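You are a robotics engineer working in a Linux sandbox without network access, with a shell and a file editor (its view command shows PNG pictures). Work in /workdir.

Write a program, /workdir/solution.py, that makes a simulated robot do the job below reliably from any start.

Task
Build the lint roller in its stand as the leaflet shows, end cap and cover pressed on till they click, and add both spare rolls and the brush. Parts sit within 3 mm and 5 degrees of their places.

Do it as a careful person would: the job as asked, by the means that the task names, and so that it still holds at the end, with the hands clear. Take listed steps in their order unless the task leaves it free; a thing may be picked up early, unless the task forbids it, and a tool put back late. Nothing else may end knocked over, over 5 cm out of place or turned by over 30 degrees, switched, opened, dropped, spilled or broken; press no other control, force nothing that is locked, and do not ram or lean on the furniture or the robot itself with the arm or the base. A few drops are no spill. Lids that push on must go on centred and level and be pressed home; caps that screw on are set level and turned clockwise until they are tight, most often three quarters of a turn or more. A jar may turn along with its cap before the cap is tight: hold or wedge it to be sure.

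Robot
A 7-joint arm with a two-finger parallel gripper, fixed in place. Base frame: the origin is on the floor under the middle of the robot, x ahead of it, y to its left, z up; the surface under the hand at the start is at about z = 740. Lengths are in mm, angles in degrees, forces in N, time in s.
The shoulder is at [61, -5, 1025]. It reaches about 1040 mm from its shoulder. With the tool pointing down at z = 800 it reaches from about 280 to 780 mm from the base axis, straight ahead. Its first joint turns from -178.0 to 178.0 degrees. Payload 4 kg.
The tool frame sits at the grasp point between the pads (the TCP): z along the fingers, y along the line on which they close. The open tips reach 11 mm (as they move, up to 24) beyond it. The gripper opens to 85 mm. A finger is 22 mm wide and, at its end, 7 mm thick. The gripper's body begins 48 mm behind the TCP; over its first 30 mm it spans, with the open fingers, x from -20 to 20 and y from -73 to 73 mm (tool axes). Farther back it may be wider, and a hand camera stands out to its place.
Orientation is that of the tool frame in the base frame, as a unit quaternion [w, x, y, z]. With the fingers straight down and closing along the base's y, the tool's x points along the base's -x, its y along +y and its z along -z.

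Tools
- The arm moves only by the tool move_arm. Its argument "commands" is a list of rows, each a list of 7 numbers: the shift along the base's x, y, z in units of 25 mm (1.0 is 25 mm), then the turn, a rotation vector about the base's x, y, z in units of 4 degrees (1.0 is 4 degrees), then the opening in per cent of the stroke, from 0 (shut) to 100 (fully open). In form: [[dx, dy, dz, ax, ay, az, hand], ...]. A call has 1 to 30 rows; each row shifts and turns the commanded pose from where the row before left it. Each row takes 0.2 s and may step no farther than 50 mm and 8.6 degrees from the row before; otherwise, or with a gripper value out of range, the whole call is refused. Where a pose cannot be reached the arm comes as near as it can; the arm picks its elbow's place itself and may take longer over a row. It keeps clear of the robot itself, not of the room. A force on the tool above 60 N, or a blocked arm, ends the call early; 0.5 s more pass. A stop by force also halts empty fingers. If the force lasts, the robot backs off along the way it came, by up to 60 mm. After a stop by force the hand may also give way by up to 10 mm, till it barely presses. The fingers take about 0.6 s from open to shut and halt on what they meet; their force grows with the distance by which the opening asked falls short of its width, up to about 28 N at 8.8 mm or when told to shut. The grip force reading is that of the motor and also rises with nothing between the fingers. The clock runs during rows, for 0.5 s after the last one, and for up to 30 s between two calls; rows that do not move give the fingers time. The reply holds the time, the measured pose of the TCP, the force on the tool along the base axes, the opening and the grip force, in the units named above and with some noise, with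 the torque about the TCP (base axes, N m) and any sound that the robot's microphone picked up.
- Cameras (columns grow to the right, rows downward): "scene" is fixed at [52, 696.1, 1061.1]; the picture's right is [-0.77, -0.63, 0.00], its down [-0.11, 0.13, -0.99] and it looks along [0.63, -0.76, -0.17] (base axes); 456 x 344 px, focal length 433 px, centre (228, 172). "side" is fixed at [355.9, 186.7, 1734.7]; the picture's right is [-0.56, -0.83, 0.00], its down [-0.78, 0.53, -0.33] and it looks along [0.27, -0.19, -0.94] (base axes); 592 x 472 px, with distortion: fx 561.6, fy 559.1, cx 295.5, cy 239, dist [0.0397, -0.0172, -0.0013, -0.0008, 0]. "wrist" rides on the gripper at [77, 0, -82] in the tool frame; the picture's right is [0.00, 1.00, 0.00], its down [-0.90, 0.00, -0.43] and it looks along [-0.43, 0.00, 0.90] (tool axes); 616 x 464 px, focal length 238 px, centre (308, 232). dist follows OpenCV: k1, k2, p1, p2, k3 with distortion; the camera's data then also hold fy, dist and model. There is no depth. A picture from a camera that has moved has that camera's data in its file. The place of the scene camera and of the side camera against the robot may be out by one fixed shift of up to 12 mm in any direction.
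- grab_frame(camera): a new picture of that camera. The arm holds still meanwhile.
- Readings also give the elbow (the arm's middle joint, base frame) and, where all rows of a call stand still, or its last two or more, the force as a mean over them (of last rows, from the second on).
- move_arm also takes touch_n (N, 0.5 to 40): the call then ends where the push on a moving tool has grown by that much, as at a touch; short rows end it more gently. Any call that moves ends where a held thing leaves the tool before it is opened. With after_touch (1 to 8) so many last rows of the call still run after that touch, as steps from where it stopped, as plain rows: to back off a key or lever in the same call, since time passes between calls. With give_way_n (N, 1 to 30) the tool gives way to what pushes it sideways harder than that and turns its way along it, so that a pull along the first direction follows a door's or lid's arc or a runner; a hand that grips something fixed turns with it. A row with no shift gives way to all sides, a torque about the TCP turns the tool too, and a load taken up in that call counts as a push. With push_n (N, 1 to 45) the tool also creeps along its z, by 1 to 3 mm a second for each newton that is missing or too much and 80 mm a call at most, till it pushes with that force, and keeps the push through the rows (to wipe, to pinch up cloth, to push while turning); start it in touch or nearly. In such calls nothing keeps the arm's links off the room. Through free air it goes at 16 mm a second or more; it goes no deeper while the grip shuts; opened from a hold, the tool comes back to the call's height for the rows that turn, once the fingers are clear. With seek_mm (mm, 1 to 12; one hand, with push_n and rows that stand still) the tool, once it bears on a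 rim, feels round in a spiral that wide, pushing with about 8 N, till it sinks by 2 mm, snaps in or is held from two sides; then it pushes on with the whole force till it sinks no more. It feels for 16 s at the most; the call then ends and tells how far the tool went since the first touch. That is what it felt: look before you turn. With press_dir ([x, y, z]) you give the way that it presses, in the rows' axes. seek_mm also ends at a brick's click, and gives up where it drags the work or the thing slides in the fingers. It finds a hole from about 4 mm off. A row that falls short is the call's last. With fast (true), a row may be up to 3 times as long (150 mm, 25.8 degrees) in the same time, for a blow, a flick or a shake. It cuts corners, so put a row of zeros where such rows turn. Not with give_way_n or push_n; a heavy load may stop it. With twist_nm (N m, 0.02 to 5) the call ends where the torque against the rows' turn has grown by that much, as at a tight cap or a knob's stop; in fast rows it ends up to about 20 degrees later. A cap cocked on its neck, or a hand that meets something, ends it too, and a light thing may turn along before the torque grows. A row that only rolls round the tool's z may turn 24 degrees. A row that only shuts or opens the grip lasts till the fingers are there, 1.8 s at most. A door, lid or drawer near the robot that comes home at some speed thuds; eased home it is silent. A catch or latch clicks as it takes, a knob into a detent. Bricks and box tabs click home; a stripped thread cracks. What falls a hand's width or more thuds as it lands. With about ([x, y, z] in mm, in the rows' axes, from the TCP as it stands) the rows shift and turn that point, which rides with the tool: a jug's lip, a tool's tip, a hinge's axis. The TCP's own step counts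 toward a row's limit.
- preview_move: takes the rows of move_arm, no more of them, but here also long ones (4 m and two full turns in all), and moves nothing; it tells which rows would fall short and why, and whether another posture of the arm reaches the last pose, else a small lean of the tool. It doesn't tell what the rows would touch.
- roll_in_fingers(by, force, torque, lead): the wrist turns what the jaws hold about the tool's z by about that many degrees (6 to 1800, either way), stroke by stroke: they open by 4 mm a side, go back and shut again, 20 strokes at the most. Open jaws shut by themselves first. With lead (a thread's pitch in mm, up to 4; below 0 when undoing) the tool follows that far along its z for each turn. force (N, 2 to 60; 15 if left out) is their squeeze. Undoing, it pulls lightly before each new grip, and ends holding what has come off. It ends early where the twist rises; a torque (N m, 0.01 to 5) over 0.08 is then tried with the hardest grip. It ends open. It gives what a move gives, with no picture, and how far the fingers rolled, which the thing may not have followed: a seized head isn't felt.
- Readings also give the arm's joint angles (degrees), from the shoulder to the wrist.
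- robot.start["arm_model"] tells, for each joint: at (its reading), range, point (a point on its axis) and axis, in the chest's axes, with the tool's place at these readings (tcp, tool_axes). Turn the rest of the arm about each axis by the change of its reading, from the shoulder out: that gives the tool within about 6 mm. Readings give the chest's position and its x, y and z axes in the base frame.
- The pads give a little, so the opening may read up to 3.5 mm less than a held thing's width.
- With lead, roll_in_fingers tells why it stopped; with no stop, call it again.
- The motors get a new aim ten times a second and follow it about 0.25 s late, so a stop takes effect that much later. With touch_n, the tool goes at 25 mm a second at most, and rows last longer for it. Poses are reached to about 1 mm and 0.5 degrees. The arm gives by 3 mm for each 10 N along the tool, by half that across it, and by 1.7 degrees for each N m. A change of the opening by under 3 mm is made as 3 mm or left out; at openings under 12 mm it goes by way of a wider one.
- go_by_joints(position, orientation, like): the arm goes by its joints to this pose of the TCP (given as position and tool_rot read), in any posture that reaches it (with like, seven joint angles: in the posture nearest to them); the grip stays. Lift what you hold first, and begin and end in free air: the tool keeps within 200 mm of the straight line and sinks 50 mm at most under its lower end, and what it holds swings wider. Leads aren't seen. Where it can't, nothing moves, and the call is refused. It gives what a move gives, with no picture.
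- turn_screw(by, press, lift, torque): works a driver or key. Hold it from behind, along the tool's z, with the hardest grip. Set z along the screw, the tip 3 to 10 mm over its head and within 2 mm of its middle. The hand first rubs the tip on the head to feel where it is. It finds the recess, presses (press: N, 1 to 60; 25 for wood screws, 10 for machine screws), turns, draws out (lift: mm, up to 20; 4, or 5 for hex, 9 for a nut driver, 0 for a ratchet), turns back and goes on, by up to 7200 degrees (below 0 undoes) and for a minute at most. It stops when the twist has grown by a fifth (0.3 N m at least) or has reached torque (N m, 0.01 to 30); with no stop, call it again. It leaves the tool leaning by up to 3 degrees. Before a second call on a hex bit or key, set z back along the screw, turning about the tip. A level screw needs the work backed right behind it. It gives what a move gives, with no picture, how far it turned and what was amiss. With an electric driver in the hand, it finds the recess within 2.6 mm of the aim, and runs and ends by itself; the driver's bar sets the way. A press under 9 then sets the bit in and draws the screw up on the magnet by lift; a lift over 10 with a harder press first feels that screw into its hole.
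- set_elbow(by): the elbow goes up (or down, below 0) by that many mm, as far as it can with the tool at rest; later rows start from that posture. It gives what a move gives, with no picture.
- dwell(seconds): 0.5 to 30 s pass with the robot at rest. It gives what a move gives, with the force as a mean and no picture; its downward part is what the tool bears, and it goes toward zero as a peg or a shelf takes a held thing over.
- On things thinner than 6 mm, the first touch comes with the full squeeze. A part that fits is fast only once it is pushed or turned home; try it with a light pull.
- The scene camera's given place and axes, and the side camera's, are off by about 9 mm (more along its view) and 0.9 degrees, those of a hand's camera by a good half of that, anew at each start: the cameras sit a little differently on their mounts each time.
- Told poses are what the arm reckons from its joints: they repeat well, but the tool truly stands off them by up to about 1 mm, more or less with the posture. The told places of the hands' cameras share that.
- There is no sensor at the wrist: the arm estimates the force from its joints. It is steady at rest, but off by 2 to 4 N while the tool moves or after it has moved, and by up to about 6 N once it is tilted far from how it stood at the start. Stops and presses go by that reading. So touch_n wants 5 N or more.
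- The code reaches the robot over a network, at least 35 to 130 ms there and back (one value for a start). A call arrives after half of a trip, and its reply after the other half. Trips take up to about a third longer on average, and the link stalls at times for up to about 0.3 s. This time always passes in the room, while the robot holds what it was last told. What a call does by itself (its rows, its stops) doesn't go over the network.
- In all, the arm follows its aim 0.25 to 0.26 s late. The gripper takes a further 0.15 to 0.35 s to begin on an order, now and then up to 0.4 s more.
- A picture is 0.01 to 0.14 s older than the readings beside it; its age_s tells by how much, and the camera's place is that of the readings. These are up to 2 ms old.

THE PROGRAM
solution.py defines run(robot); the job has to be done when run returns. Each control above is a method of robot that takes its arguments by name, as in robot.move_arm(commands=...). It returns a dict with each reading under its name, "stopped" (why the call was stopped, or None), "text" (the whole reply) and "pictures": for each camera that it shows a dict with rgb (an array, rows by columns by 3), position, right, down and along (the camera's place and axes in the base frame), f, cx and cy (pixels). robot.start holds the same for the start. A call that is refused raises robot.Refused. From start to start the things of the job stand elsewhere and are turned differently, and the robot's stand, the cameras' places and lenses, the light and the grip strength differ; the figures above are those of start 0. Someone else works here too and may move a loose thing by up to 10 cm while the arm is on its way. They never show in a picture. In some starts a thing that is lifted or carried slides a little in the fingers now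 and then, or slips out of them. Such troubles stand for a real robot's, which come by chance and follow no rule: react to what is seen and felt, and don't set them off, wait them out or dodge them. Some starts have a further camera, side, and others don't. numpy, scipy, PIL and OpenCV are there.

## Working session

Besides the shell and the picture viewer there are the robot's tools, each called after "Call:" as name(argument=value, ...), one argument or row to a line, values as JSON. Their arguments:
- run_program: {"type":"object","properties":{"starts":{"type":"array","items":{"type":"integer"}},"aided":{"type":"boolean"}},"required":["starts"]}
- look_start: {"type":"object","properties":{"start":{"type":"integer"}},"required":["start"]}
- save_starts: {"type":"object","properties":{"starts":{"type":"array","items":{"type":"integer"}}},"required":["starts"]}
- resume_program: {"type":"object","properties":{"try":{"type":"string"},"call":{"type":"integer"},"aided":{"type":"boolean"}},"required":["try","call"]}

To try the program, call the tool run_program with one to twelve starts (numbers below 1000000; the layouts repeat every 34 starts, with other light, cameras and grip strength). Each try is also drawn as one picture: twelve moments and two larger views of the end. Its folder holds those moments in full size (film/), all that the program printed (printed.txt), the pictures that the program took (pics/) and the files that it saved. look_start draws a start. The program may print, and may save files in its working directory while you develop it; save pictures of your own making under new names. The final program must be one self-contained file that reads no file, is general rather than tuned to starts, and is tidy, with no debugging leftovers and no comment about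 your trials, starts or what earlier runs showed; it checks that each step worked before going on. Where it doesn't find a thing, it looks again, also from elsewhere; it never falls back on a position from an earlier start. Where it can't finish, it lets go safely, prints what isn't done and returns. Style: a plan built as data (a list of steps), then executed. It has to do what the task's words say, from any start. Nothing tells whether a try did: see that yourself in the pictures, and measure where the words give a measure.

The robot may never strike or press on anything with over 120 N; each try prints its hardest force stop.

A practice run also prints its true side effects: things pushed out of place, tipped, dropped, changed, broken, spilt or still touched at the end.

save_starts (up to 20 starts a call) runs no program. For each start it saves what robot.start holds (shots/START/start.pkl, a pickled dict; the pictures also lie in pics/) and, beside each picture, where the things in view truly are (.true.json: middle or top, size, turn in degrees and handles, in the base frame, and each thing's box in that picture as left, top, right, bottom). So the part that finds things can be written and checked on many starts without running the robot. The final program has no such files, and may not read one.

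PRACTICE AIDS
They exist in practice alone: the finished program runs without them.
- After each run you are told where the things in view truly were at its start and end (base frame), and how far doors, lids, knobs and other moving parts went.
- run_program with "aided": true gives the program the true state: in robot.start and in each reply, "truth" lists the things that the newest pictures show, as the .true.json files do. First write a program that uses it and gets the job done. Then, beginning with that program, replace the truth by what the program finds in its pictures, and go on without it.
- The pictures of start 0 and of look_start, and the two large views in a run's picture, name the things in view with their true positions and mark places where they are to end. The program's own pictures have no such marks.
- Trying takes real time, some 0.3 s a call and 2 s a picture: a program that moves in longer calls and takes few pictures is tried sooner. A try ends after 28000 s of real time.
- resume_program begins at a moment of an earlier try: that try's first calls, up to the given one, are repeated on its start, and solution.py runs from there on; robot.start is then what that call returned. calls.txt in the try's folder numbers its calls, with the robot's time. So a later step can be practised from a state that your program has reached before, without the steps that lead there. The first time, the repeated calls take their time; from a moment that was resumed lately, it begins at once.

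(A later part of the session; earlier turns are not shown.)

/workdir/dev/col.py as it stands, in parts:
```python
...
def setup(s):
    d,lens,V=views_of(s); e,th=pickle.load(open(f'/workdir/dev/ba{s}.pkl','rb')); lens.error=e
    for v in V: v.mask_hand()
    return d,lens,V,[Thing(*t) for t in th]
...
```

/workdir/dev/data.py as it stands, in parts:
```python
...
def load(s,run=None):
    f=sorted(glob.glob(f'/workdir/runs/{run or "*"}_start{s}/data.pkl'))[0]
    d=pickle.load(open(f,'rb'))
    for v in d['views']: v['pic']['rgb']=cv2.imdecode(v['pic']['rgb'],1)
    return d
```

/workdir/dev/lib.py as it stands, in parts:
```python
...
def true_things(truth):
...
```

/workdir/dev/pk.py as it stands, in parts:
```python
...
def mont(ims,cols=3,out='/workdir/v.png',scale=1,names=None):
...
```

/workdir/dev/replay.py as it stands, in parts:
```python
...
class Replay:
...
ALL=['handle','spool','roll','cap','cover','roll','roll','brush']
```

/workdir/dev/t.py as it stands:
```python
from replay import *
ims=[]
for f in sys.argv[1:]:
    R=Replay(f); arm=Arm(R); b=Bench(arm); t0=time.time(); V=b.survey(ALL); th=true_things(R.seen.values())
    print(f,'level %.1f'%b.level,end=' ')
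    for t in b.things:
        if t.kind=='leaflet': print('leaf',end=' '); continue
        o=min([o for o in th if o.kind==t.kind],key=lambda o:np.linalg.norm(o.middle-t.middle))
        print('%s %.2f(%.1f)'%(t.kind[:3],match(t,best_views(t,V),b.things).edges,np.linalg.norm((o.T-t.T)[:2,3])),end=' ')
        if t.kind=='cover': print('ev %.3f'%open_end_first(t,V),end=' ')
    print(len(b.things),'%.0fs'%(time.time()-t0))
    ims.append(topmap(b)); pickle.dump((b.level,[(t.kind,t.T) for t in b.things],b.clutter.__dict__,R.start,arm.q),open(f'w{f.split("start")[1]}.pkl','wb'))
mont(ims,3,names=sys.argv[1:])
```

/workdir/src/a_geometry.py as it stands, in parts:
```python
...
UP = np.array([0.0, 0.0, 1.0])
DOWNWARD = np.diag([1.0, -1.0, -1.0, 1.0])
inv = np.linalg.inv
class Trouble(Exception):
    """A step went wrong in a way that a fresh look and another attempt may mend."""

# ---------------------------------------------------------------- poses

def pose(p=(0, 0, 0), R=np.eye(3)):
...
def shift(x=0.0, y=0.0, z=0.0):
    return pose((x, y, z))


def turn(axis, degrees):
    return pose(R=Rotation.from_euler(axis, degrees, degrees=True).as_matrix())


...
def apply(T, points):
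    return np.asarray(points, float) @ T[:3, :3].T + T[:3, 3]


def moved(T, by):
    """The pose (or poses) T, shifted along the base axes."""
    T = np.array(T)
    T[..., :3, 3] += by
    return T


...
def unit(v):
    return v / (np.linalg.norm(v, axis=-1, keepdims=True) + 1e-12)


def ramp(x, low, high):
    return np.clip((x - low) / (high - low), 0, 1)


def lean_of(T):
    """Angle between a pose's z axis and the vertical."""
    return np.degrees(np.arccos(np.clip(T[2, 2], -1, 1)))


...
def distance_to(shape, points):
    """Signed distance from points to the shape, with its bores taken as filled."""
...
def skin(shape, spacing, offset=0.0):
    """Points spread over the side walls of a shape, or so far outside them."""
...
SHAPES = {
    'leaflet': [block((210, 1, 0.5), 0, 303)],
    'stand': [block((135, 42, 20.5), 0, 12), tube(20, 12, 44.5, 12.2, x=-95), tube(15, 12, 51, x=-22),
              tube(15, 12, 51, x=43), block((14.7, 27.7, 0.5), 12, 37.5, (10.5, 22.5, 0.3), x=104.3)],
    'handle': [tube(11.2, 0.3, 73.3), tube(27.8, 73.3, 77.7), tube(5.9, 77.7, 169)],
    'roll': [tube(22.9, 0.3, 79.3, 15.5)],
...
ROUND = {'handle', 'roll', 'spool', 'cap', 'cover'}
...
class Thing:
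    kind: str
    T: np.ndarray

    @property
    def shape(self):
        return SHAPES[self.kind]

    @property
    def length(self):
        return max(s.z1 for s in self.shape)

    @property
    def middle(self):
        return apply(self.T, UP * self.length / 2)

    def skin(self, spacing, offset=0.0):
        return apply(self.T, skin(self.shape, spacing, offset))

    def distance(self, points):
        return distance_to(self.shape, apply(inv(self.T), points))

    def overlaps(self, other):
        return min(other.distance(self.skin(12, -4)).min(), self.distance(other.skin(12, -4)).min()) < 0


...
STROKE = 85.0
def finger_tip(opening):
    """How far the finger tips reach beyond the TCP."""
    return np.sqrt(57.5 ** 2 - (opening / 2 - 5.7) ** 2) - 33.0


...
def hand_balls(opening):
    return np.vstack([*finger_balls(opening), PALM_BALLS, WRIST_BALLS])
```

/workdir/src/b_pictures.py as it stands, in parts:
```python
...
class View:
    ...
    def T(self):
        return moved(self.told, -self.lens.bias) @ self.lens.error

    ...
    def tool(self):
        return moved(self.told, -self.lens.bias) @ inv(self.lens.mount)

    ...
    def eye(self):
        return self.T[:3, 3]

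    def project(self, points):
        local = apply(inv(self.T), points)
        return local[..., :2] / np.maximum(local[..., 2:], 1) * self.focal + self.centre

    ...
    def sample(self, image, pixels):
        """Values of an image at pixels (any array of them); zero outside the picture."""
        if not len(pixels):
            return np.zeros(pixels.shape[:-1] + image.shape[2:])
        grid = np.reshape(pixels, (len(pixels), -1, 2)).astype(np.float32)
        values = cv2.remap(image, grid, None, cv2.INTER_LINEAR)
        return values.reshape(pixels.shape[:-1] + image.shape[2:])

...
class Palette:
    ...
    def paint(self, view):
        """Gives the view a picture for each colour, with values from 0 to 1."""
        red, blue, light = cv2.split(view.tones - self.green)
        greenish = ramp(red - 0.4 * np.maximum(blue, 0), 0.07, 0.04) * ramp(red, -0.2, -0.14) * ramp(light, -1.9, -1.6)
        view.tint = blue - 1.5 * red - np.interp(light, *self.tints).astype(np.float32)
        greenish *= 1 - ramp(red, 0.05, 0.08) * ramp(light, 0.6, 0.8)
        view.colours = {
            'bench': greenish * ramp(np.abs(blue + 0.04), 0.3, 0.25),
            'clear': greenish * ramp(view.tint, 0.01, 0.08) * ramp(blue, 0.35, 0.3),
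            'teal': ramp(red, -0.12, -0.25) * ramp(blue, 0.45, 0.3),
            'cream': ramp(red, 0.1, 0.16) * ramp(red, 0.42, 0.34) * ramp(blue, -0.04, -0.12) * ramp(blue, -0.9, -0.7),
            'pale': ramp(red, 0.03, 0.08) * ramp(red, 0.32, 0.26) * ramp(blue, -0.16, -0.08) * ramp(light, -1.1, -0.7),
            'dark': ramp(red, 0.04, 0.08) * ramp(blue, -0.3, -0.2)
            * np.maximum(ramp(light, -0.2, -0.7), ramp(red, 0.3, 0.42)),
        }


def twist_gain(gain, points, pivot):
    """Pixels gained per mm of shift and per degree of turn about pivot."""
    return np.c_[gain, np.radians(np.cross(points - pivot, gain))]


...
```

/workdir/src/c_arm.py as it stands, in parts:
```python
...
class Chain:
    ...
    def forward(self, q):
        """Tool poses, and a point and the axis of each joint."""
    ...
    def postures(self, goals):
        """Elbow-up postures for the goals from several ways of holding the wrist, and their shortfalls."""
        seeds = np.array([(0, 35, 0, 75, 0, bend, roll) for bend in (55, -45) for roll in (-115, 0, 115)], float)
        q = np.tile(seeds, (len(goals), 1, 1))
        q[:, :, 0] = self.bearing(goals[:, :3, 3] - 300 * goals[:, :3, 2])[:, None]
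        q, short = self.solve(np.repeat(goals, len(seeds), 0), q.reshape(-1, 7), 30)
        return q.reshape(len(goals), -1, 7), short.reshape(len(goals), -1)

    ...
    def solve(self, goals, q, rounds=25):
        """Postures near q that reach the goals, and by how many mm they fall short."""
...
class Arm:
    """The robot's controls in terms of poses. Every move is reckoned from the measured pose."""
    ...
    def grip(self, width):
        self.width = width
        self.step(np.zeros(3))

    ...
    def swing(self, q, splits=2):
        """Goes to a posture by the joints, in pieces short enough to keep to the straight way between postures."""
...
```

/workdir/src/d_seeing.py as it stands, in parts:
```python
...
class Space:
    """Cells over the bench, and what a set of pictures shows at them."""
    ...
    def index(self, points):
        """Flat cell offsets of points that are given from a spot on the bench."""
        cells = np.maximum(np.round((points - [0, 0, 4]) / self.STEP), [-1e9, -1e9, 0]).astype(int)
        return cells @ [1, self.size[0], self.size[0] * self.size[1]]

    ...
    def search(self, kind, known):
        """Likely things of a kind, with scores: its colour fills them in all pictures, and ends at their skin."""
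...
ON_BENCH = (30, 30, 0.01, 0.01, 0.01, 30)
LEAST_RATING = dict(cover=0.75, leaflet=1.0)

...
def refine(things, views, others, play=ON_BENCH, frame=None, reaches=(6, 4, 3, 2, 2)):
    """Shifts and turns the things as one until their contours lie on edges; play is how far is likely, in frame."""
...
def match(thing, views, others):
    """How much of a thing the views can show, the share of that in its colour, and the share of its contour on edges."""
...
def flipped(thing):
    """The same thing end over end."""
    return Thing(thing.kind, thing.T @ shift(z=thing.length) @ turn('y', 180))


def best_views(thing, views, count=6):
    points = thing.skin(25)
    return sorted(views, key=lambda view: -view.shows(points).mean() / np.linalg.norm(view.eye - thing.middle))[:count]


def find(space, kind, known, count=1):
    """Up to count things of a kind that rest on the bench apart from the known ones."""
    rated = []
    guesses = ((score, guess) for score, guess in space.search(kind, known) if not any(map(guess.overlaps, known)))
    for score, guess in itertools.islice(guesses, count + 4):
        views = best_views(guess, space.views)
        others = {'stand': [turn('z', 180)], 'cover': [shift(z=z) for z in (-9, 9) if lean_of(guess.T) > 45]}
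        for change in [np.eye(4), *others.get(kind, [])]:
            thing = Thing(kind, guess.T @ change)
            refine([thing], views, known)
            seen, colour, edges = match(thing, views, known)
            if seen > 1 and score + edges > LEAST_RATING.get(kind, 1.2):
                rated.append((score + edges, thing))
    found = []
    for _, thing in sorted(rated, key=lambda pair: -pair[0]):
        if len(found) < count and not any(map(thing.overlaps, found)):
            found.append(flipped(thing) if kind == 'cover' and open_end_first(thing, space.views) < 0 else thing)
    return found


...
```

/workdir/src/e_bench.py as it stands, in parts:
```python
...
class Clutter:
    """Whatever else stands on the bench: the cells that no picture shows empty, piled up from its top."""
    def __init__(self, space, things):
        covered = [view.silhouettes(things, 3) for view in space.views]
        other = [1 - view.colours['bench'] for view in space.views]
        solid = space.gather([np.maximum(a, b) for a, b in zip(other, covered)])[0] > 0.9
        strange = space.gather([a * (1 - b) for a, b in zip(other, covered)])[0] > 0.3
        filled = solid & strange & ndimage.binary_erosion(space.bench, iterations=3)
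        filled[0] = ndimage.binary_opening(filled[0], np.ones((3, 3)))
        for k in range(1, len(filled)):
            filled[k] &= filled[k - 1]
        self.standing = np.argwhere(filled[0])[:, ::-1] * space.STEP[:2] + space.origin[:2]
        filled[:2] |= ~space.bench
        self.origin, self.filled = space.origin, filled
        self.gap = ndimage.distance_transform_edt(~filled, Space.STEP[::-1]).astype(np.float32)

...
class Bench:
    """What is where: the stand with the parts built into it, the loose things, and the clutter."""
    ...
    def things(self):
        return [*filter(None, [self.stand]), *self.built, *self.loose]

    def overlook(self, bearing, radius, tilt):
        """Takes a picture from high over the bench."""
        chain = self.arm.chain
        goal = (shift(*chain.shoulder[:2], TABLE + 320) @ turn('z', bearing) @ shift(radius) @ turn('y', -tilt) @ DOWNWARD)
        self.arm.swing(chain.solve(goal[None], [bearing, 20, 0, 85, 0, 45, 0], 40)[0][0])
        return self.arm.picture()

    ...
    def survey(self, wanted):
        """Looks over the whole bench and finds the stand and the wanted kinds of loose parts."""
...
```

View /workdir/v.png

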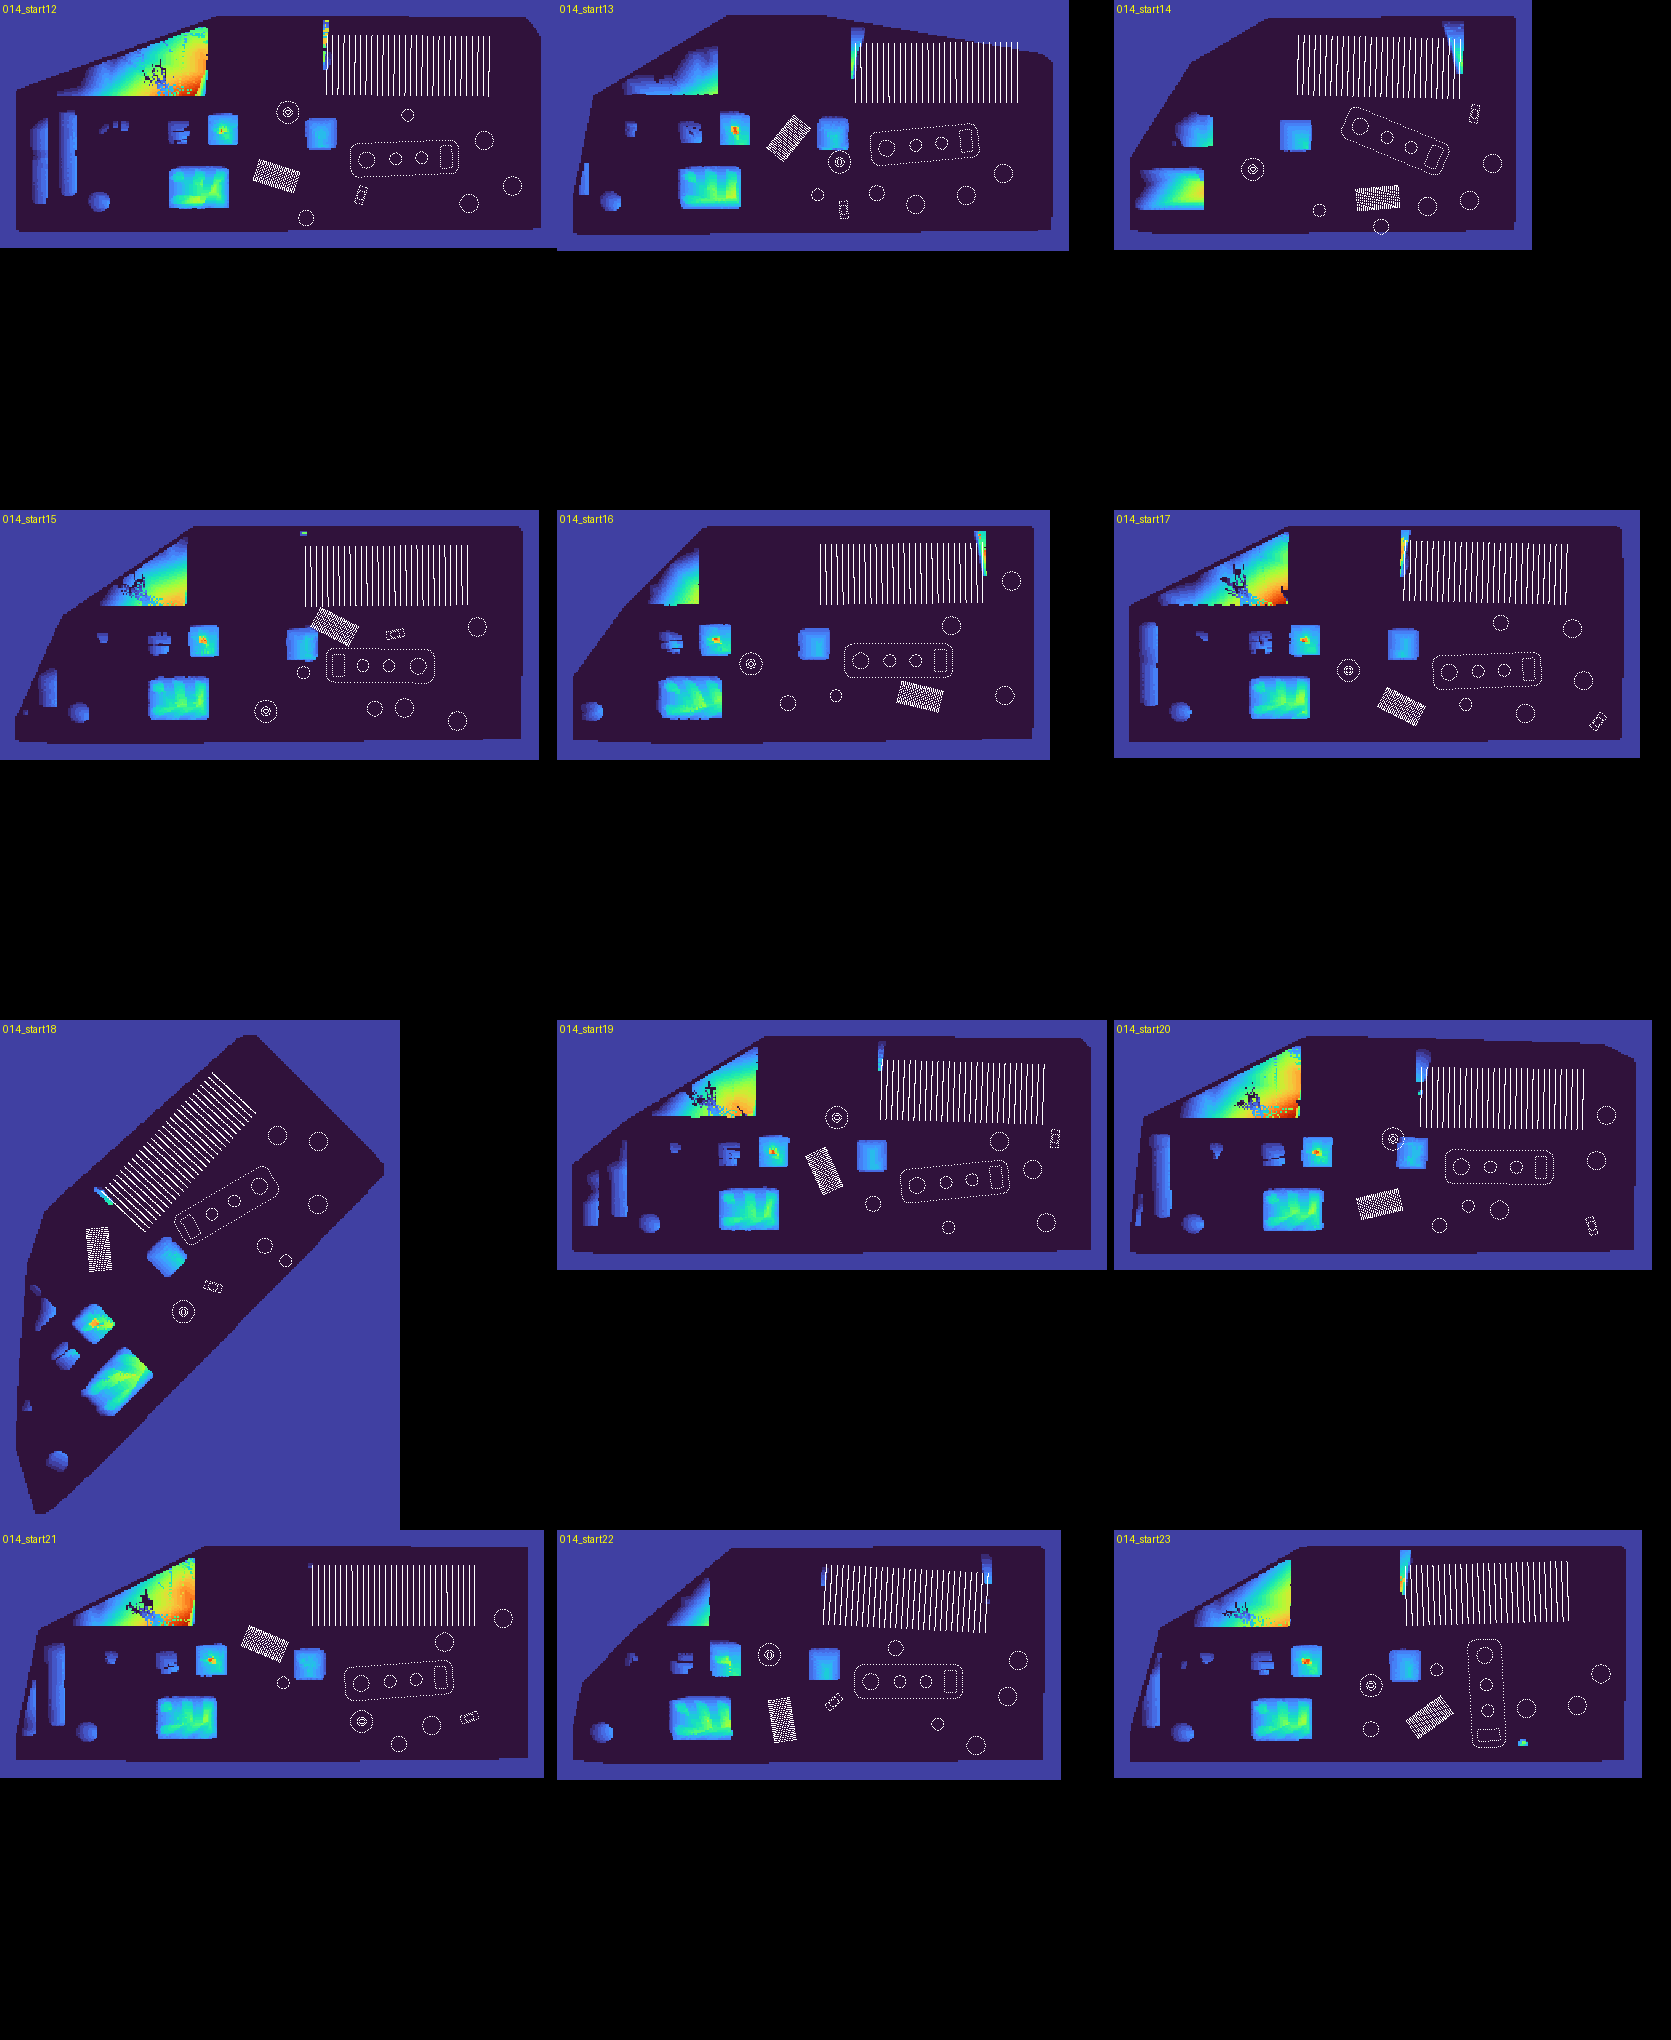

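```bash
cd /workdir/dev; cat > t2.py <<'E'
from replay import *
ims=[]
def cls(v):
    c=v.colours; im=np.zeros(v.rgb.shape)
    for k,col in dict(bench=(0,90,0),clear=(160,0,160),teal=(0,200,255),cream=(255,220,0),pale=(220,220,220),dark=(200,0,0)).items(): im+=c[k][...,None]*col
    return (im*v.room[...,None]).clip(0,255).astype(np.uint8)
kind=sys.argv[1]
for f in sys.argv[2:]:
    R=Replay(f); arm=Arm(R); b=Bench(arm); V=b.survey(ALL); th=true_things(R.seen.values())
    cv=[t for t in th if t.kind==kind][0]; sp=Space(V,b.level)
    print([('%.2f'%s,int(np.linalg.norm(t.middle-cv.middle))) for s,t in sp.search(kind,[])[:6]]); refine([cv],V,[]); print(match(cv,best_views(cv,V),[]))
    for v in best_views(cv,V,4):
        c=v.project(cv.middle); r=int(70*238/np.linalg.norm(v.eye-cv.middle)*1.2)
        M=np.float32([[110/r,0,110-c[0]*110/r],[0,110/r,110-c[1]*110/r]])
        a=cv2.warpAffine((255*(v.rgb/255.)**.6).astype(np.uint8),M,(220,220),flags=cv2.INTER_CUBIC)
        print(np.percentile(v.sample(v.tones-b.palette.green.astype(np.float32),v.project(cv.skin(6,-3))),[10,50,90],axis=0).T.ravel())
        ims+=[a,cv2.warpAffine(cls(v),M,(220,220))]
mont(ims,8)
E
python3 t2.py brush 014_start16 014_start23 014_start12
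```

```text
[('0.48', 587), ('0.47', 1), ('0.44', 614), ('0.38', 642), ('0.37', 617), ('0.32', 256)]
Match(seen=4.934426229508197, colour=np.float32(0.6209503), edges=np.float32(0.6585875))
[ 0.07  0.13  0.3   0.01  0.09  0.16 -1.05 -0.63 -0.17]
[ 0.08  0.12  0.15  0.04  0.13  0.2  -0.78 -0.44  0.25]
[ 0.05  0.16  0.57  0.01  0.09  0.18 -1.11 -0.77 -0.58]
[ 0.05  0.44  0.76  0.05  0.1   0.16 -1.1  -0.94 -0.61]
[('0.61', 5), ('0.52', 690), ('0.49', 713), ('0.43', 749), ('0.41', 740), ('0.40', 926)]
Match(seen=6.0, colour=np.float32(0.7092059), edges=np.float32(0.57738394))
[ 0.12  0.14  0.16  0.14  0.17  0.19 -0.62 -0.33 -0.11]
[ 0.12  0.16  0.25  0.04  0.08  0.12 -1.07 -0.76 -0.55]
[ 0.09  0.13  0.3   0.01  0.13  0.18 -1.1  -0.59 -0.05]
[ 0.11  0.2   0.66 -0.05 -0.01  0.14 -1.22 -0.95 -0.34]
[('0.63', 2), ('0.46', 753), ('0.42', 721), ('0.41', 749), ('0.36', 605), ('0.35', 593)]
Match(seen=6.0, colour=np.float32(0.7551222), edges=np.float32(0.6705252))
[ 0.07  0.13  0.17  0.02  0.08  0.21 -1.04 -0.83 -0.14]
[ 0.05  0.13  0.43  0.03  0.06  0.2  -1.04 -0.76 -0.31]
[ 0.09  0.16  0.5  -0.01  0.05  0.15 -1.13 -0.92 -0.69]
[ 0.07  0.11  0.24  0.02  0.07  0.21 -1.09 -0.83 -0.33]
```

View /workdir/v.png

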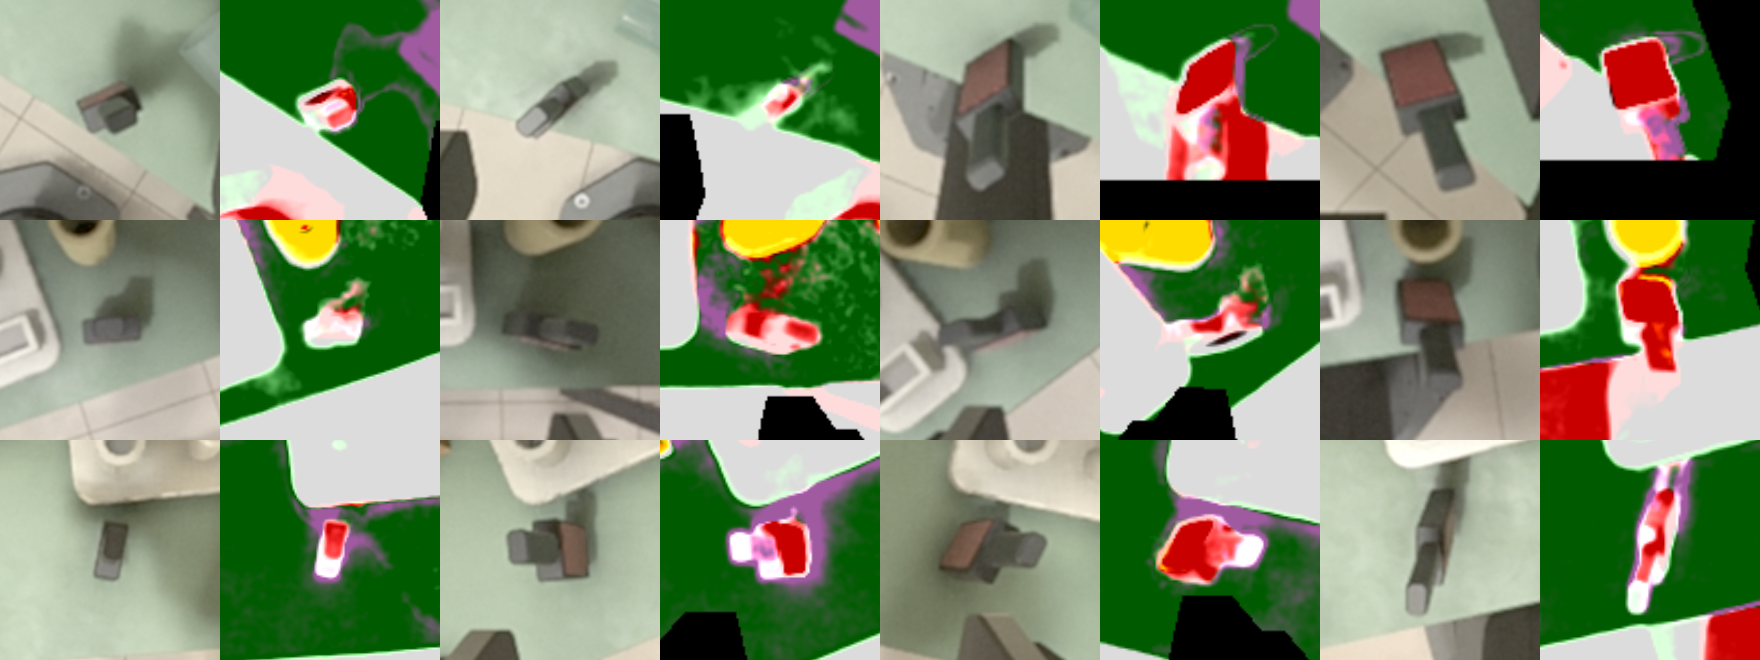

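```bash
cd /workdir; python3 - <<'E'
s=open('src/b_pictures.py').read()
old=s[s.index("            'dark'"):s.index("        }\n\n\ndef twist_gain")]
s=s.replace(old,"""            'dark': ramp(red, 0.03, 0.08) * ramp(blue, -0.3, -0.2) * ramp(np.minimum(shade, 1.5 - 5 * red), 0, -0.45),
""")
s=s.replace("""        view.colours = {
""","""        shade = light - cv2.blur(light * greenish, (91, 91)) / (cv2.blur(greenish, (91, 91)) + 0.01)
        view.colours = {
""")
open('src/b_pictures.py','w').write(s)
E
cd dev; cat > t3.py <<'E'
from replay import *
tab={}
for f in sys.argv[1:]:
    R=Replay(f); arm=Arm(R); b=Bench(arm); V=b.survey(ALL); th=true_things(R.seen.values()); sp=Space(V,b.level)
    for kind in SHAPES:
        if kind=='leaflet': continue
        known=[t for t in b.things if t.kind!=kind]; tr=[];fa=[(0,0,0)]
        for sc,g in itertools.islice((p for p in sp.search(kind,known) if not any(map(p[1].overlaps,known))),7):
            vs=best_views(g,V); refine([g],vs,known); m=match(g,vs,known)
            d=min(np.linalg.norm(g.middle-o.middle) for o in th if o.kind==kind)
            if d<15: tr.append((sc+m.edges,sc,m.edges))
            elif d>60 and m.seen>1: fa.append((sc+m.edges,sc,m.edges))
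        tab.setdefault(kind,[]).append(('%.2f+%.2f'%(sorted(tr)[-3 if kind=='roll' else -1][1:] if tr else (0,0)),'%.2f+%.2f'%max(fa)[1:]))
for k,v in tab.items():
    print(k,'T',*[a for a,_ in v]); print(k,'F',*[a for _,a in v])
E
python3 t3.py 014_start{12..17} > /tmp/a & python3 t3.py 014_start{18..23} > /tmp/b; wait; paste /tmp/a /tmp/b
```

```text
stand T 0.97+0.37 0.93+0.44 0.94+0.41 0.96+0.81 0.98+0.38 0.92+0.46	stand T 0.96+0.79 0.98+0.39 0.98+0.42 0.96+0.47 0.98+0.42 0.95+0.41
stand F 0.44+0.19 0.43+0.24 0.41+0.25 0.54+0.39 0.41+0.28 0.54+0.26	stand F 0.43+0.23 0.39+0.16 0.42+0.31 0.50+0.29 0.49+0.17 0.46+0.19
handle T 0.84+0.83 0.76+0.92 0.80+0.89 0.76+0.88 0.81+0.74 0.74+0.93	handle T 0.78+0.88 0.82+0.92 0.75+0.83 0.69+0.91 0.85+0.87 0.81+0.77
handle F 0.00+0.00 0.00+0.00 0.41+0.19 0.00+0.00 0.30+0.26 0.00+0.00	handle F 0.00+0.00 0.00+0.00 0.00+0.00 0.00+0.00 0.00+0.00 0.00+0.00
roll T 0.95+0.91 0.74+0.96 0.94+0.93 0.83+0.92 0.87+0.89 0.83+0.96	roll T 0.84+0.91 0.99+0.91 0.80+0.94 0.86+0.94 0.93+0.95 0.89+0.85
roll F 0.51+0.40 0.39+0.45 0.48+0.48 0.41+0.44 0.48+0.43 0.41+0.44	roll F 0.37+0.37 0.42+0.43 0.49+0.44 0.50+0.47 0.45+0.43 0.49+0.40
spool T 0.75+0.81 0.88+0.92 0.97+0.92 0.97+0.90 0.96+0.82 0.93+0.95	spool T 0.92+0.88 0.91+0.89 0.95+0.93 0.98+0.92 0.86+0.93 0.94+0.78
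spool F 0.52+0.26 0.56+0.22 0.56+0.11 0.58+0.17 0.56+0.14 0.54+0.37	spool F 0.63+0.08 0.58+0.29 0.60+0.25 0.54+0.36 0.57+0.19 0.54+0.17
brush T 0.78+0.70 0.70+0.87 0.90+0.84 0.83+0.76 0.75+0.63 0.96+0.88	brush T 0.80+0.75 0.85+0.76 0.88+0.80 0.86+0.82 0.82+0.79 0.79+0.59
brush F 0.47+0.35 0.45+0.35 0.43+0.35 0.38+0.35 0.35+0.27 0.41+0.34	brush F 0.38+0.42 0.40+0.32 0.42+0.36 0.41+0.52 0.39+0.38 0.42+0.33
cap T 0.96+0.93 0.92+0.97 0.89+0.94 0.81+0.93 0.98+0.80 1.00+0.97	cap T 0.97+0.92 0.94+0.93 0.88+0.94 0.89+0.95 1.00+0.94 0.96+0.83
cap F 0.00+0.00 0.00+0.00 0.46+0.21 0.00+0.00 0.00+0.00 0.00+0.00	cap F 0.21+0.30 0.00+0.00 0.00+0.00 0.00+0.00 0.45+0.33 0.00+0.00
cover T 0.68+0.58 0.59+0.69 0.66+0.67 0.39+0.30 0.67+0.56 0.76+0.77	cover T 0.44+0.53 0.79+0.64 0.65+0.75 0.50+0.68 0.76+0.68 0.62+0.66
cover F 0.31+0.21 0.00+0.00 0.00+0.00 0.00+0.00 0.28+0.21 0.00+0.00	cover F 0.22+0.20 0.00+0.00 0.00+0.00 0.32+0.33 0.00+0.00 0.20+0.19
```

```bash
cd /workdir/dev; cat > t2.py <<'E'
from col import *
d,lens,V,th=setup(2); V=V[1:10]
def tri(obs):
    A=np.zeros((3,3)); b=np.zeros(3)
    for v,u in obs:
        r=unit(v.T[:3,:3]@np.r_[(np.array(u)-v.centre)/v.focal,1]); M=np.eye(3)-np.outer(r,r); A+=M; b+=M@v.eye
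    return np.linalg.solve(A,b)
print(tri([(V[0],(385,275)),(V[1],(484,335)),(V[8],(1456-1232,1207-928))]))
E
python3 t2.py
cd /workdir; python3 - <<'E'
s=open('src/d_seeing.py').read()
s=s.replace("LEAST_RATING = dict(cover=0.75, leaflet=1.0)","LEAST_RATING = dict(cover=0.8, leaflet=1.0)").replace("LEAST_RATING.get(kind, 1.2)","LEAST_RATING.get(kind, 1.15)")
open('src/d_seeing.py','w').write(s)
s=open('src/a_geometry.py').read()
s=s.replace('''    def skin(self, spacing, offset=0.0):''','''    @property
    def radius(self):
        return np.hypot(self.length / 2, max(abs(s.x) + np.hypot(*s.half[:2]) for s in self.shape))

    def skin(self, spacing, offset=0.0):''')
s=s.replace('''# ---------------------------------------------------------------- poses
''','''# ---------------------------------------------------------------- the plan
# The steps of the leaflet. seat: where the part's lower end comes to rest, in the axes of what it goes on.
# entry: how far above that it first meets the post or the hole. click: it has to be pressed home.

Step = namedtuple('Step', 'text kind on seat entry click')
PLAN = [
    Step('handle into the socket', 'handle', 'stand', (-95, 0, 14), 31, False),
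    Step('spool onto the shaft', 'spool', 'handle', (0, 0, 78), 92, False),
    Step('roll onto the spool', 'roll', 'handle', (0, 0, 78), 92, False),
    Step('end cap pressed onto the shaft', 'cap', 'handle', (0, 0, 161), 9, True),
    Step('cover pressed over the roll', 'cover', 'handle', (0, 0, 78), 99, True),
    Step('spare roll onto the first peg', 'roll', 'stand', (-22, 0, 12), 42, False),
    Step('spare roll onto the second peg', 'roll', 'stand', (43, 0, 12), 42, False),
    Step('brush head down into the slot', 'brush', 'stand', (104.3, 0, 14), 24, False),
]


# ---------------------------------------------------------------- poses
''')
open('src/a_geometry.py','w').write(s)
E
cat > src/f_planning.py <<'E'


# ---------------------------------------------------------------- planning

# Where on its axis each part is held, and the opening that is asked for to hold it.
HOLDS = dict(handle=(135, 0), spool=(66, 0), roll=(68, 36), cap=(11, 0), cover=(75, 51), brush=(95, 0))
TILTS = (-75, -60, -45, -30, -15, 0, 10, 20, 30, 40, 50, 62, 75, 88)
STAND_OFF, LIFT, HOVER, PLAY = 120.0, 70.0, 14.0, 18.0

# Grip.T is the tool in the part's axes; a Station is a grip's pose, spun about the part's axis, with its postures.
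Grip = namedtuple('Grip', 'T width opening cost')
Station = namedtuple('Station', 'cost grip part spin tool clear raised')


def grips_for(part, tilts, opening=0.0):
    """Ways to hold a part, with the tool tilted off its axis and the finger tips kept off the bench."""
    height = HOLDS[part.kind][0]
    half = next(s.half for s in part.shape if s.z0 < height < s.z1)
    room = apply(part.T, UP * height)[2] - part.skin(8)[:, 2].min() - 2.5
    bites = [20] if room > 25 else [min(room, 20), min(room, 20) - 3]
    for side, tilt, bite in itertools.product([0] if part.kind in ROUND else [0, 90], tilts, bites):
        width = 2 * half[0 if side else 1]
        T = shift(z=height) @ turn('z', side) @ turn('y', -tilt) @ DOWNWARD @ shift(z=bite - finger_tip(width))
        yield Grip(T, width, max(width + PLAY, opening), 0.15 * abs(tilt - 10) + 4 * (tilt < 0) + bites[0] - bite)


def way_out(tool):
    """The direction in which the open hand leaves a part: half way between up and straight back."""
    return unit(UP - tool[..., :3, 2])


def carried(poses, balls):
    centres = balls[:, :3] @ poses[..., :3, :3].swapaxes(-1, -2) + poses[..., None, :3, 3]
    return np.concatenate([centres, np.broadcast_to(balls[:, 3:], (*centres.shape[:-1], 1))], -1)


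def strain(q):
    """How poorly a posture suits fine straight moves: wrist or elbow straight, joints near their ends."""
    swivel, elbow, twisted, wrist, roll = np.moveaxis(np.abs(q[..., 2:]), -1, 0)
    return (12 * ramp(wrist, 22, 6) + 25 * ramp(elbow, 32, 8) + 15 * ramp(wrist, 100, 112) + 15 * ramp(elbow, 130, 140)
            + 15 * ramp(np.maximum(roll, twisted), 135, 170) + 0.03 * (swivel + twisted + roll))


class Planner:
    """Chooses grips and ways that keep the arm clear of everything on the bench."""

    def __init__(self, arm, bench):
        self.arm, self.chain, self.bench = arm, arm.chain, bench

    def gaps(self, balls, things):
        """Least distances of sets of balls from the bench top, from the clutter and from each of the things."""
        centres, radii = balls[..., :3], balls[..., 3]
        gaps = [centres[..., 2] - self.bench.level + 3 * (radii < 4), self.bench.clutter.distance(centres) + 2]
        for thing in things:
            gap = np.linalg.norm(centres - thing.middle, axis=-1) - thing.radius
            near = gap - radii < 30
            gap[near] = thing.distance(centres[near])
            gaps.append(gap)
        return np.stack([(gap - radii).min(-1) for gap in gaps], -1)

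    def forearm(self, q):
        joints = self.chain.forward(q)[1]
        centres = np.linspace(joints[:, 3], joints[:, 5], 6, axis=1)
        return np.concatenate([centres, np.full((*centres.shape[:2], 1), 52)], -1)

    def stations(self, part, poses, grip, rise, others):
        """The best way to have the grip on the part at one of the poses, or None.

        The open hand has to come and go along its way out, and the shut one to rise straight up.
        """
        spins = range(0, 360, 15 if part.kind in ROUND else 180)
        options = [(T, spin) for T in poses for spin in spins]
        tools = np.array([T @ turn('z', spin) @ grip.T for T, spin in options])
        keep = np.flatnonzero(tools[:, 2, 2] < 0.05)
        gaps = np.full((len(tools), 2 + len(others)), np.inf)
        opened, shut = hand_balls(grip.opening), hand_balls(grip.width)
        outward, upward = way_out(tools), np.tile(UP, (len(tools), 1))
        for balls, ways, lengths in ((opened, outward, np.arange(0, STAND_OFF + 1, 24)),
                                     (shut, upward, np.linspace(0, rise, 4))):
            for length in lengths:
                swept = carried(moved(tools[keep], length * ways[keep]), balls)
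                gaps[keep] = np.minimum(gaps[keep], self.gaps(swept, others))
                keep = keep[gaps[keep].min(1) > 3]
        if not len(keep) or (distance_to(part.shape, apply(grip.T, opened[:, :3])) - opened[:, 3]).min() < 3:
            return None
        q, short = self.chain.postures(tools[keep])
        index = np.repeat(keep, q.shape[1])[short.ravel() < 1]
        q = q[short < 1]
        if not len(q):
            return None
        clear, far = self.chain.solve(moved(tools[index], STAND_OFF * outward[index]), q, 12)
        raised, high = self.chain.solve(moved(tools[index], rise * UP), q, 12)
        strains = np.max([strain(k) for k in (q, clear, raised)], 0)
        turned = np.maximum(np.abs(clear - q), np.abs(raised - q)).max(1)
        cost = (60 * np.exp(-gaps[index] / 6).sum(1) + strains + 30 * ramp(turned, 35, 70)
                + 1e3 * ((np.maximum(far, high) > 1) | (self.gaps(self.forearm(q), others).min(1) < 10)))
        k = np.argmin(cost)
        if cost[k] < 1e3:
            return Station(cost[k], grip, *options[index[k]], tools[index[k]], clear[k], raised[k])

    def transfer(self, part, starts, goals, rise, grips):
        """The best pair of stations that takes the part from a start to a goal in one grip, with its cost."""
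        others = [thing for thing in self.bench.things if thing is not part]
        picks = filter(None, (self.stations(part, starts, grip, LIFT, others) for grip in grips))
        best = np.inf, None, None
        for pick in sorted(picks, key=lambda pick: pick.cost + pick.grip.cost):
            if pick.cost + pick.grip.cost < best[0]:
                place = self.stations(part, goals, pick.grip, rise, others)
                if place and pick.cost + pick.grip.cost + place.cost < best[0]:
                    best = pick.cost + pick.grip.cost + place.cost, pick, place
        return best

    def build_in(self, part, step):
        either_end = part.kind in ('spool', 'roll') and lean_of(part.T) > 45
        starts = [part.T, flipped(part).T][:1 + either_end]
        return self.transfer(part, starts, [self.bench.seat(step)], step.entry + HOVER, grips_for(part, TILTS))

    def park(self, part):
        """A transfer to a free spot, for a part that cannot be built in from where and how it is."""
        height = HOLDS[part.kind][0]
        point, spot = apply(part.T, UP * height), self.free_spot(part)
        starts, tilts, opening = [part.T], TILTS, 0.0
        if lean_of(part.T) > 45:
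            starts = [shift(*point) @ turn('z', skew) @ shift(*-point) @ part.T for skew in (0, -13, 13, -26, 26)]
            tilts, opening = range(30, 151, 12), STROKE
        lowered = moved(part.T, np.r_[-part.middle[:2], 0])
        goals = [shift(*spot[:2]) @ turn('z', yaw) @ lowered for yaw in range(0, 360, 30 if len(starts) > 1 else 360)]
        return self.transfer(part, starts, goals, LIFT, grips_for(part, tilts, opening))

    def free_spot(self, part):
        """The roomiest spot on the bench within easy reach."""
        spots = np.c_[self.bench.clutter.inland, np.full(len(self.bench.clutter.inland), self.bench.level + 10)]
        others = [thing for thing in self.bench.things if thing is not part]
        room = np.min([self.bench.clutter.distance(spots)] + [thing.distance(spots) for thing in others], 0)
        reach = np.linalg.norm((spots - self.chain.shoulder)[:, :2], axis=1)
        return spots[np.argmax(np.minimum(room, 110) - 0.3 * np.abs(reach - 560).clip(60)
                               - 0.02 * np.linalg.norm(spots - self.bench.stand.middle, axis=1))]

    def route(self, goal, load=None):
        """Postures to pass on the way to a goal posture: straight there, or over the top of what is in the way."""
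        balls, others = hand_balls(self.arm.opening), [thing for thing in self.bench.things if thing is not load]
        if load:
            points = apply(inv(self.arm.T), load.skin(12))
            balls = np.vstack([balls, np.c_[points, np.full(len(points), 4.0)]])
        ends = np.array([self.arm.q, goal])
        tools = self.chain.forward(ends)[0]
        best = -np.inf, None
        for lift in (None, 0, 50, 100, 160, 230, 320):
            way = ends
            if lift is not None:
                tops = moved(tools, (tools[:, 2, 3].max() + lift - tools[:, 2, 3])[:, None] * UP)
                way = np.vstack([ends[0], self.chain.solve(tops, ends)[0], ends[1]])
            q = np.vstack([np.linspace(a, b, int(np.abs(b - a).max() / 1.5) + 2) for a, b in zip(way, way[1:])])
            path = self.chain.forward(q)[0]
            gaps = self.gaps(np.concatenate([carried(path, balls), self.forearm(q)], 1), others).min(1)
            off_ends = np.linalg.norm(path[:, None, :3, 3] - tools[:, :3, 3], axis=2)
            spare = (gaps - (0.5 * gaps[[0, -1]] + 0.2 * off_ends).min(1).clip(None, 28)).min()
            if spare > best[0]:
                best = spare, way[1:]
            if spare > 0:
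                break
        if best[0] < -12:
            raise Trouble('no clear way for the arm')
        return best[1]

    def travel(self, goal, load=None):
        for posture in self.route(goal, load):
            if np.abs(posture - self.arm.q).max() > 0.7:
                self.arm.swing(posture)
E
python3 - <<'E'
s=open('/workdir/src/e_bench.py').read()
s=s.replace("""        self.standing = np.argwhere(filled[0])[:, ::-1] * space.STEP[:2] + space.origin[:2]
        filled[:2] |= ~space.bench
""","""        self.standing, self.inland = (
            np.argwhere(ndimage.binary_erosion(cells, iterations=margin))[:, ::-1] * space.STEP[:2] + space.origin[:2]
            for cells, margin in ((filled[0], 3), (space.bench, 18)))
""")
s=s.replace('''    def overlook(self''','''    def seat(self, step):
        base = next(thing for thing in self.things if thing.kind == step.on)
        return base.T @ shift(*step.seat)

    def overlook(self''')
open('/workdir/src/e_bench.py','w').write(s)
E
cd dev; python3 t.py 014_start{12..17} >/tmp/a & python3 t.py 014_start{18..23} >/tmp/b; wait; cat /tmp/a /tmp/b | awk '{print $1,$(NF-1)}' | tr '\n' ' '
cat > tp.py <<'E'
from replay import *
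def world(s):
    level,th,cl,start,q=pickle.load(open(f'w{s}.pkl','rb'))
    arm=Arm(types.SimpleNamespace(start=start)); arm.q=q; arm.T=arm.chain.forward(q[None])[0][0]; b=Bench(arm); b.level=level; th=[Thing(*t) for t in th]; b.stand=th[0]; b.loose=th[1:]
    b.clutter=Clutter.__new__(Clutter); b.clutter.__dict__=cl
    return arm,b,Planner(arm,b)
def desc(arm,st):
    z=st.tool[:3,2]; return '%.0f/t%.0f'%(st.cost,np.degrees(np.arccos(-z[2])))
if __name__=='__main__':
  for s in sys.argv[1:]:
    arm,b,P=world(s); t0=time.time(); print(s,end=' ')
    def go(q,load=None):
        try: r=P.route(q,load); n=len(r)
        except Trouble: n='X'
        arm.q=q; arm.T=arm.chain.forward(q[None])[0][0]; return n
    for step in PLAN:
        for k in range(2):
            c=[(P.build_in(p,step),p) for p in b.loose if p.kind==step.kind]; (cost,pick,place),p=min(c,key=lambda x:x[0][0])
            if pick: break
            cost,pick,place=P.park(p); print('PARK',p.kind,cost,pick and desc(arm,pick),end=' ')
            if not pick: break
            p.T=place.part
        if not pick: print('FAIL',step.kind,end=' ')
        else:
            arm.opening=pick.grip.opening; a=go(pick.clear); arm.q=pick.raised; arm.T=moved(pick.tool,UP*LIFT); p.T=moved(p.T,UP*LIFT); arm.opening=pick.grip.width; c=go(place.raised,p); arm.q=place.clear; arm.T=arm.chain.forward(arm.q[None])[0][0]
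            print(step.kind[:3],desc(arm,pick),desc(arm,place),f'[{a}{c}]',end=' ')
        p.T=b.seat(step); b.loose.remove(p); b.built.append(p)
    print('%.0fs'%(time.time()-t0),flush=True)
E
export OMP_NUM_THREADS=1; python3 tp.py {12..17} >/tmp/a 2>&1 & python3 tp.py {18..23} >/tmp/b 2>&1; wait; echo; cat /tmp/a /tmp/b
```

```text
[ 291.06 -365.22  730.9 ]
014_start12 10 014_start13 10 014_start14 10 014_start15 10 014_start16 10 014_start17 10 014_start18 10 014_start19 10 014_start20 10 014_start21 10 014_start22 10 014_start23 10 
12 han 1/t10 1/t10 [13] spo 1/t10 14/t10 [13] rol 0/t10 21/t10 [13] cap 14/t0 32/t0 [13] cov 9/t2 56/t88 [13] rol 4/t40 15/t40 [33] rol 1/t10 12/t10 [13] bru 12/t40 6/t40 [33] 16s
13 han 1/t10 1/t10 [13] spo 1/t10 14/t10 [13] rol 1/t10 21/t10 [13] cap 22/t10 43/t10 [33] cov 17/t15 54/t75 [1X] rol 2/t50 21/t50 [13] rol 3/t20 21/t20 [13] bru 2/t20 11/t20 [33] 16s
14 han 0/t30 1/t30 [13] spo 0/t20 14/t20 [13] rol 2/t20 21/t20 [13] cap 26/t20 41/t20 [13] cov 12/t15 54/t75 [13] rol 5/t40 13/t40 [13] rol 1/t10 11/t10 [13] bru 4/t20 4/t20 [13] 16s
15 han 0/t10 1/t10 [13] spo 4/t10 14/t10 [13] rol 1/t10 21/t10 [13] cap 19/t0 32/t0 [33] PARK cover 98.2248771396632 76/t15 cov 8/t2 56/t88 [13] rol 4/t62 12/t62 [33] rol 5/t10 13/t10 [33] bru 6/t0 4/t0 [13] 16s
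16 han 0/t20 1/t20 [13] spo 1/t10 14/t10 [13] rol 0/t10 21/t10 [13] cap 14/t0 32/t0 [13] cov 22/t28 56/t62 [13] rol 1/t50 12/t50 [13] rol 4/t20 13/t20 [13] bru 2/t10 5/t10 [13] 16s
17 han 0/t10 1/t10 [13] spo 2/t10 14/t10 [13] rol 1/t10 21/t10 [13] cap 18/t10 35/t10 [13] cov 14/t60 57/t30 [33] rol 4/t40 14/t40 [13] rol 1/t10 12/t10 [13] bru 3/t10 4/t10 [13] 16s
18 han 0/t10 1/t10 [13] spo 1/t10 14/t10 [13] rol 1/t10 21/t10 [13] cap 19/t10 35/t10 [13] PARK cover 92.45548883328983 58/t39 cov 14/t15 58/t75 [13] rol 4/t40 20/t40 [33] rol 3/t10 13/t10 [3X] bru 4/t30 5/t30 [13] 16s
19 han 1/t20 1/t20 [13] spo 1/t10 14/t10 [13] rol 0/t10 20/t10 [13] cap 16/t0 32/t0 [33] cov 8/t2 56/t88 [1X] rol 3/t50 12/t50 [33] rol 1/t10 12/t10 [13] bru 1/t20 11/t20 [11] 16s
20 han 1/t10 1/t10 [13] spo 4/t10 14/t10 [13] rol 0/t10 21/t10 [13] cap 16/t0 32/t0 [13] cov 11/t2 56/t88 [13] rol 6/t50 12/t50 [13] rol 12/t30 13/t30 [13] bru 2/t10 4/t10 [11] 15s
21 han 1/t10 1/t10 [11] spo 5/t10 14/t10 [13] rol 1/t10 21/t10 [13] cap 15/t0 32/t0 [13] cov 31/t2 56/t88 [1X] rol 4/t40 14/t40 [33] rol 1/t10 12/t10 [13] bru 3/t10 4/t10 [13] 15s
22 han 0/t30 2/t30 [13] spo 1/t10 14/t10 [13] rol 0/t10 21/t10 [13] cap 22/t10 35/t10 [33] cov 10/t60 57/t30 [33] rol 1/t50 12/t50 [13] rol 1/t10 12/t10 [13] bru 7/t0 10/t0 [33] 15s
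23 han 0/t10 1/t10 [13] spo 5/t10 14/t10 [13] rol 1/t10 21/t10 [13] cap 18/t10 35/t10 [13] cov 11/t2 55/t88 [13] rol 2/t50 10/t50 [33] rol 2/t10 10/t10 [13] bru 1/t10 2/t10 [11] 14s
```

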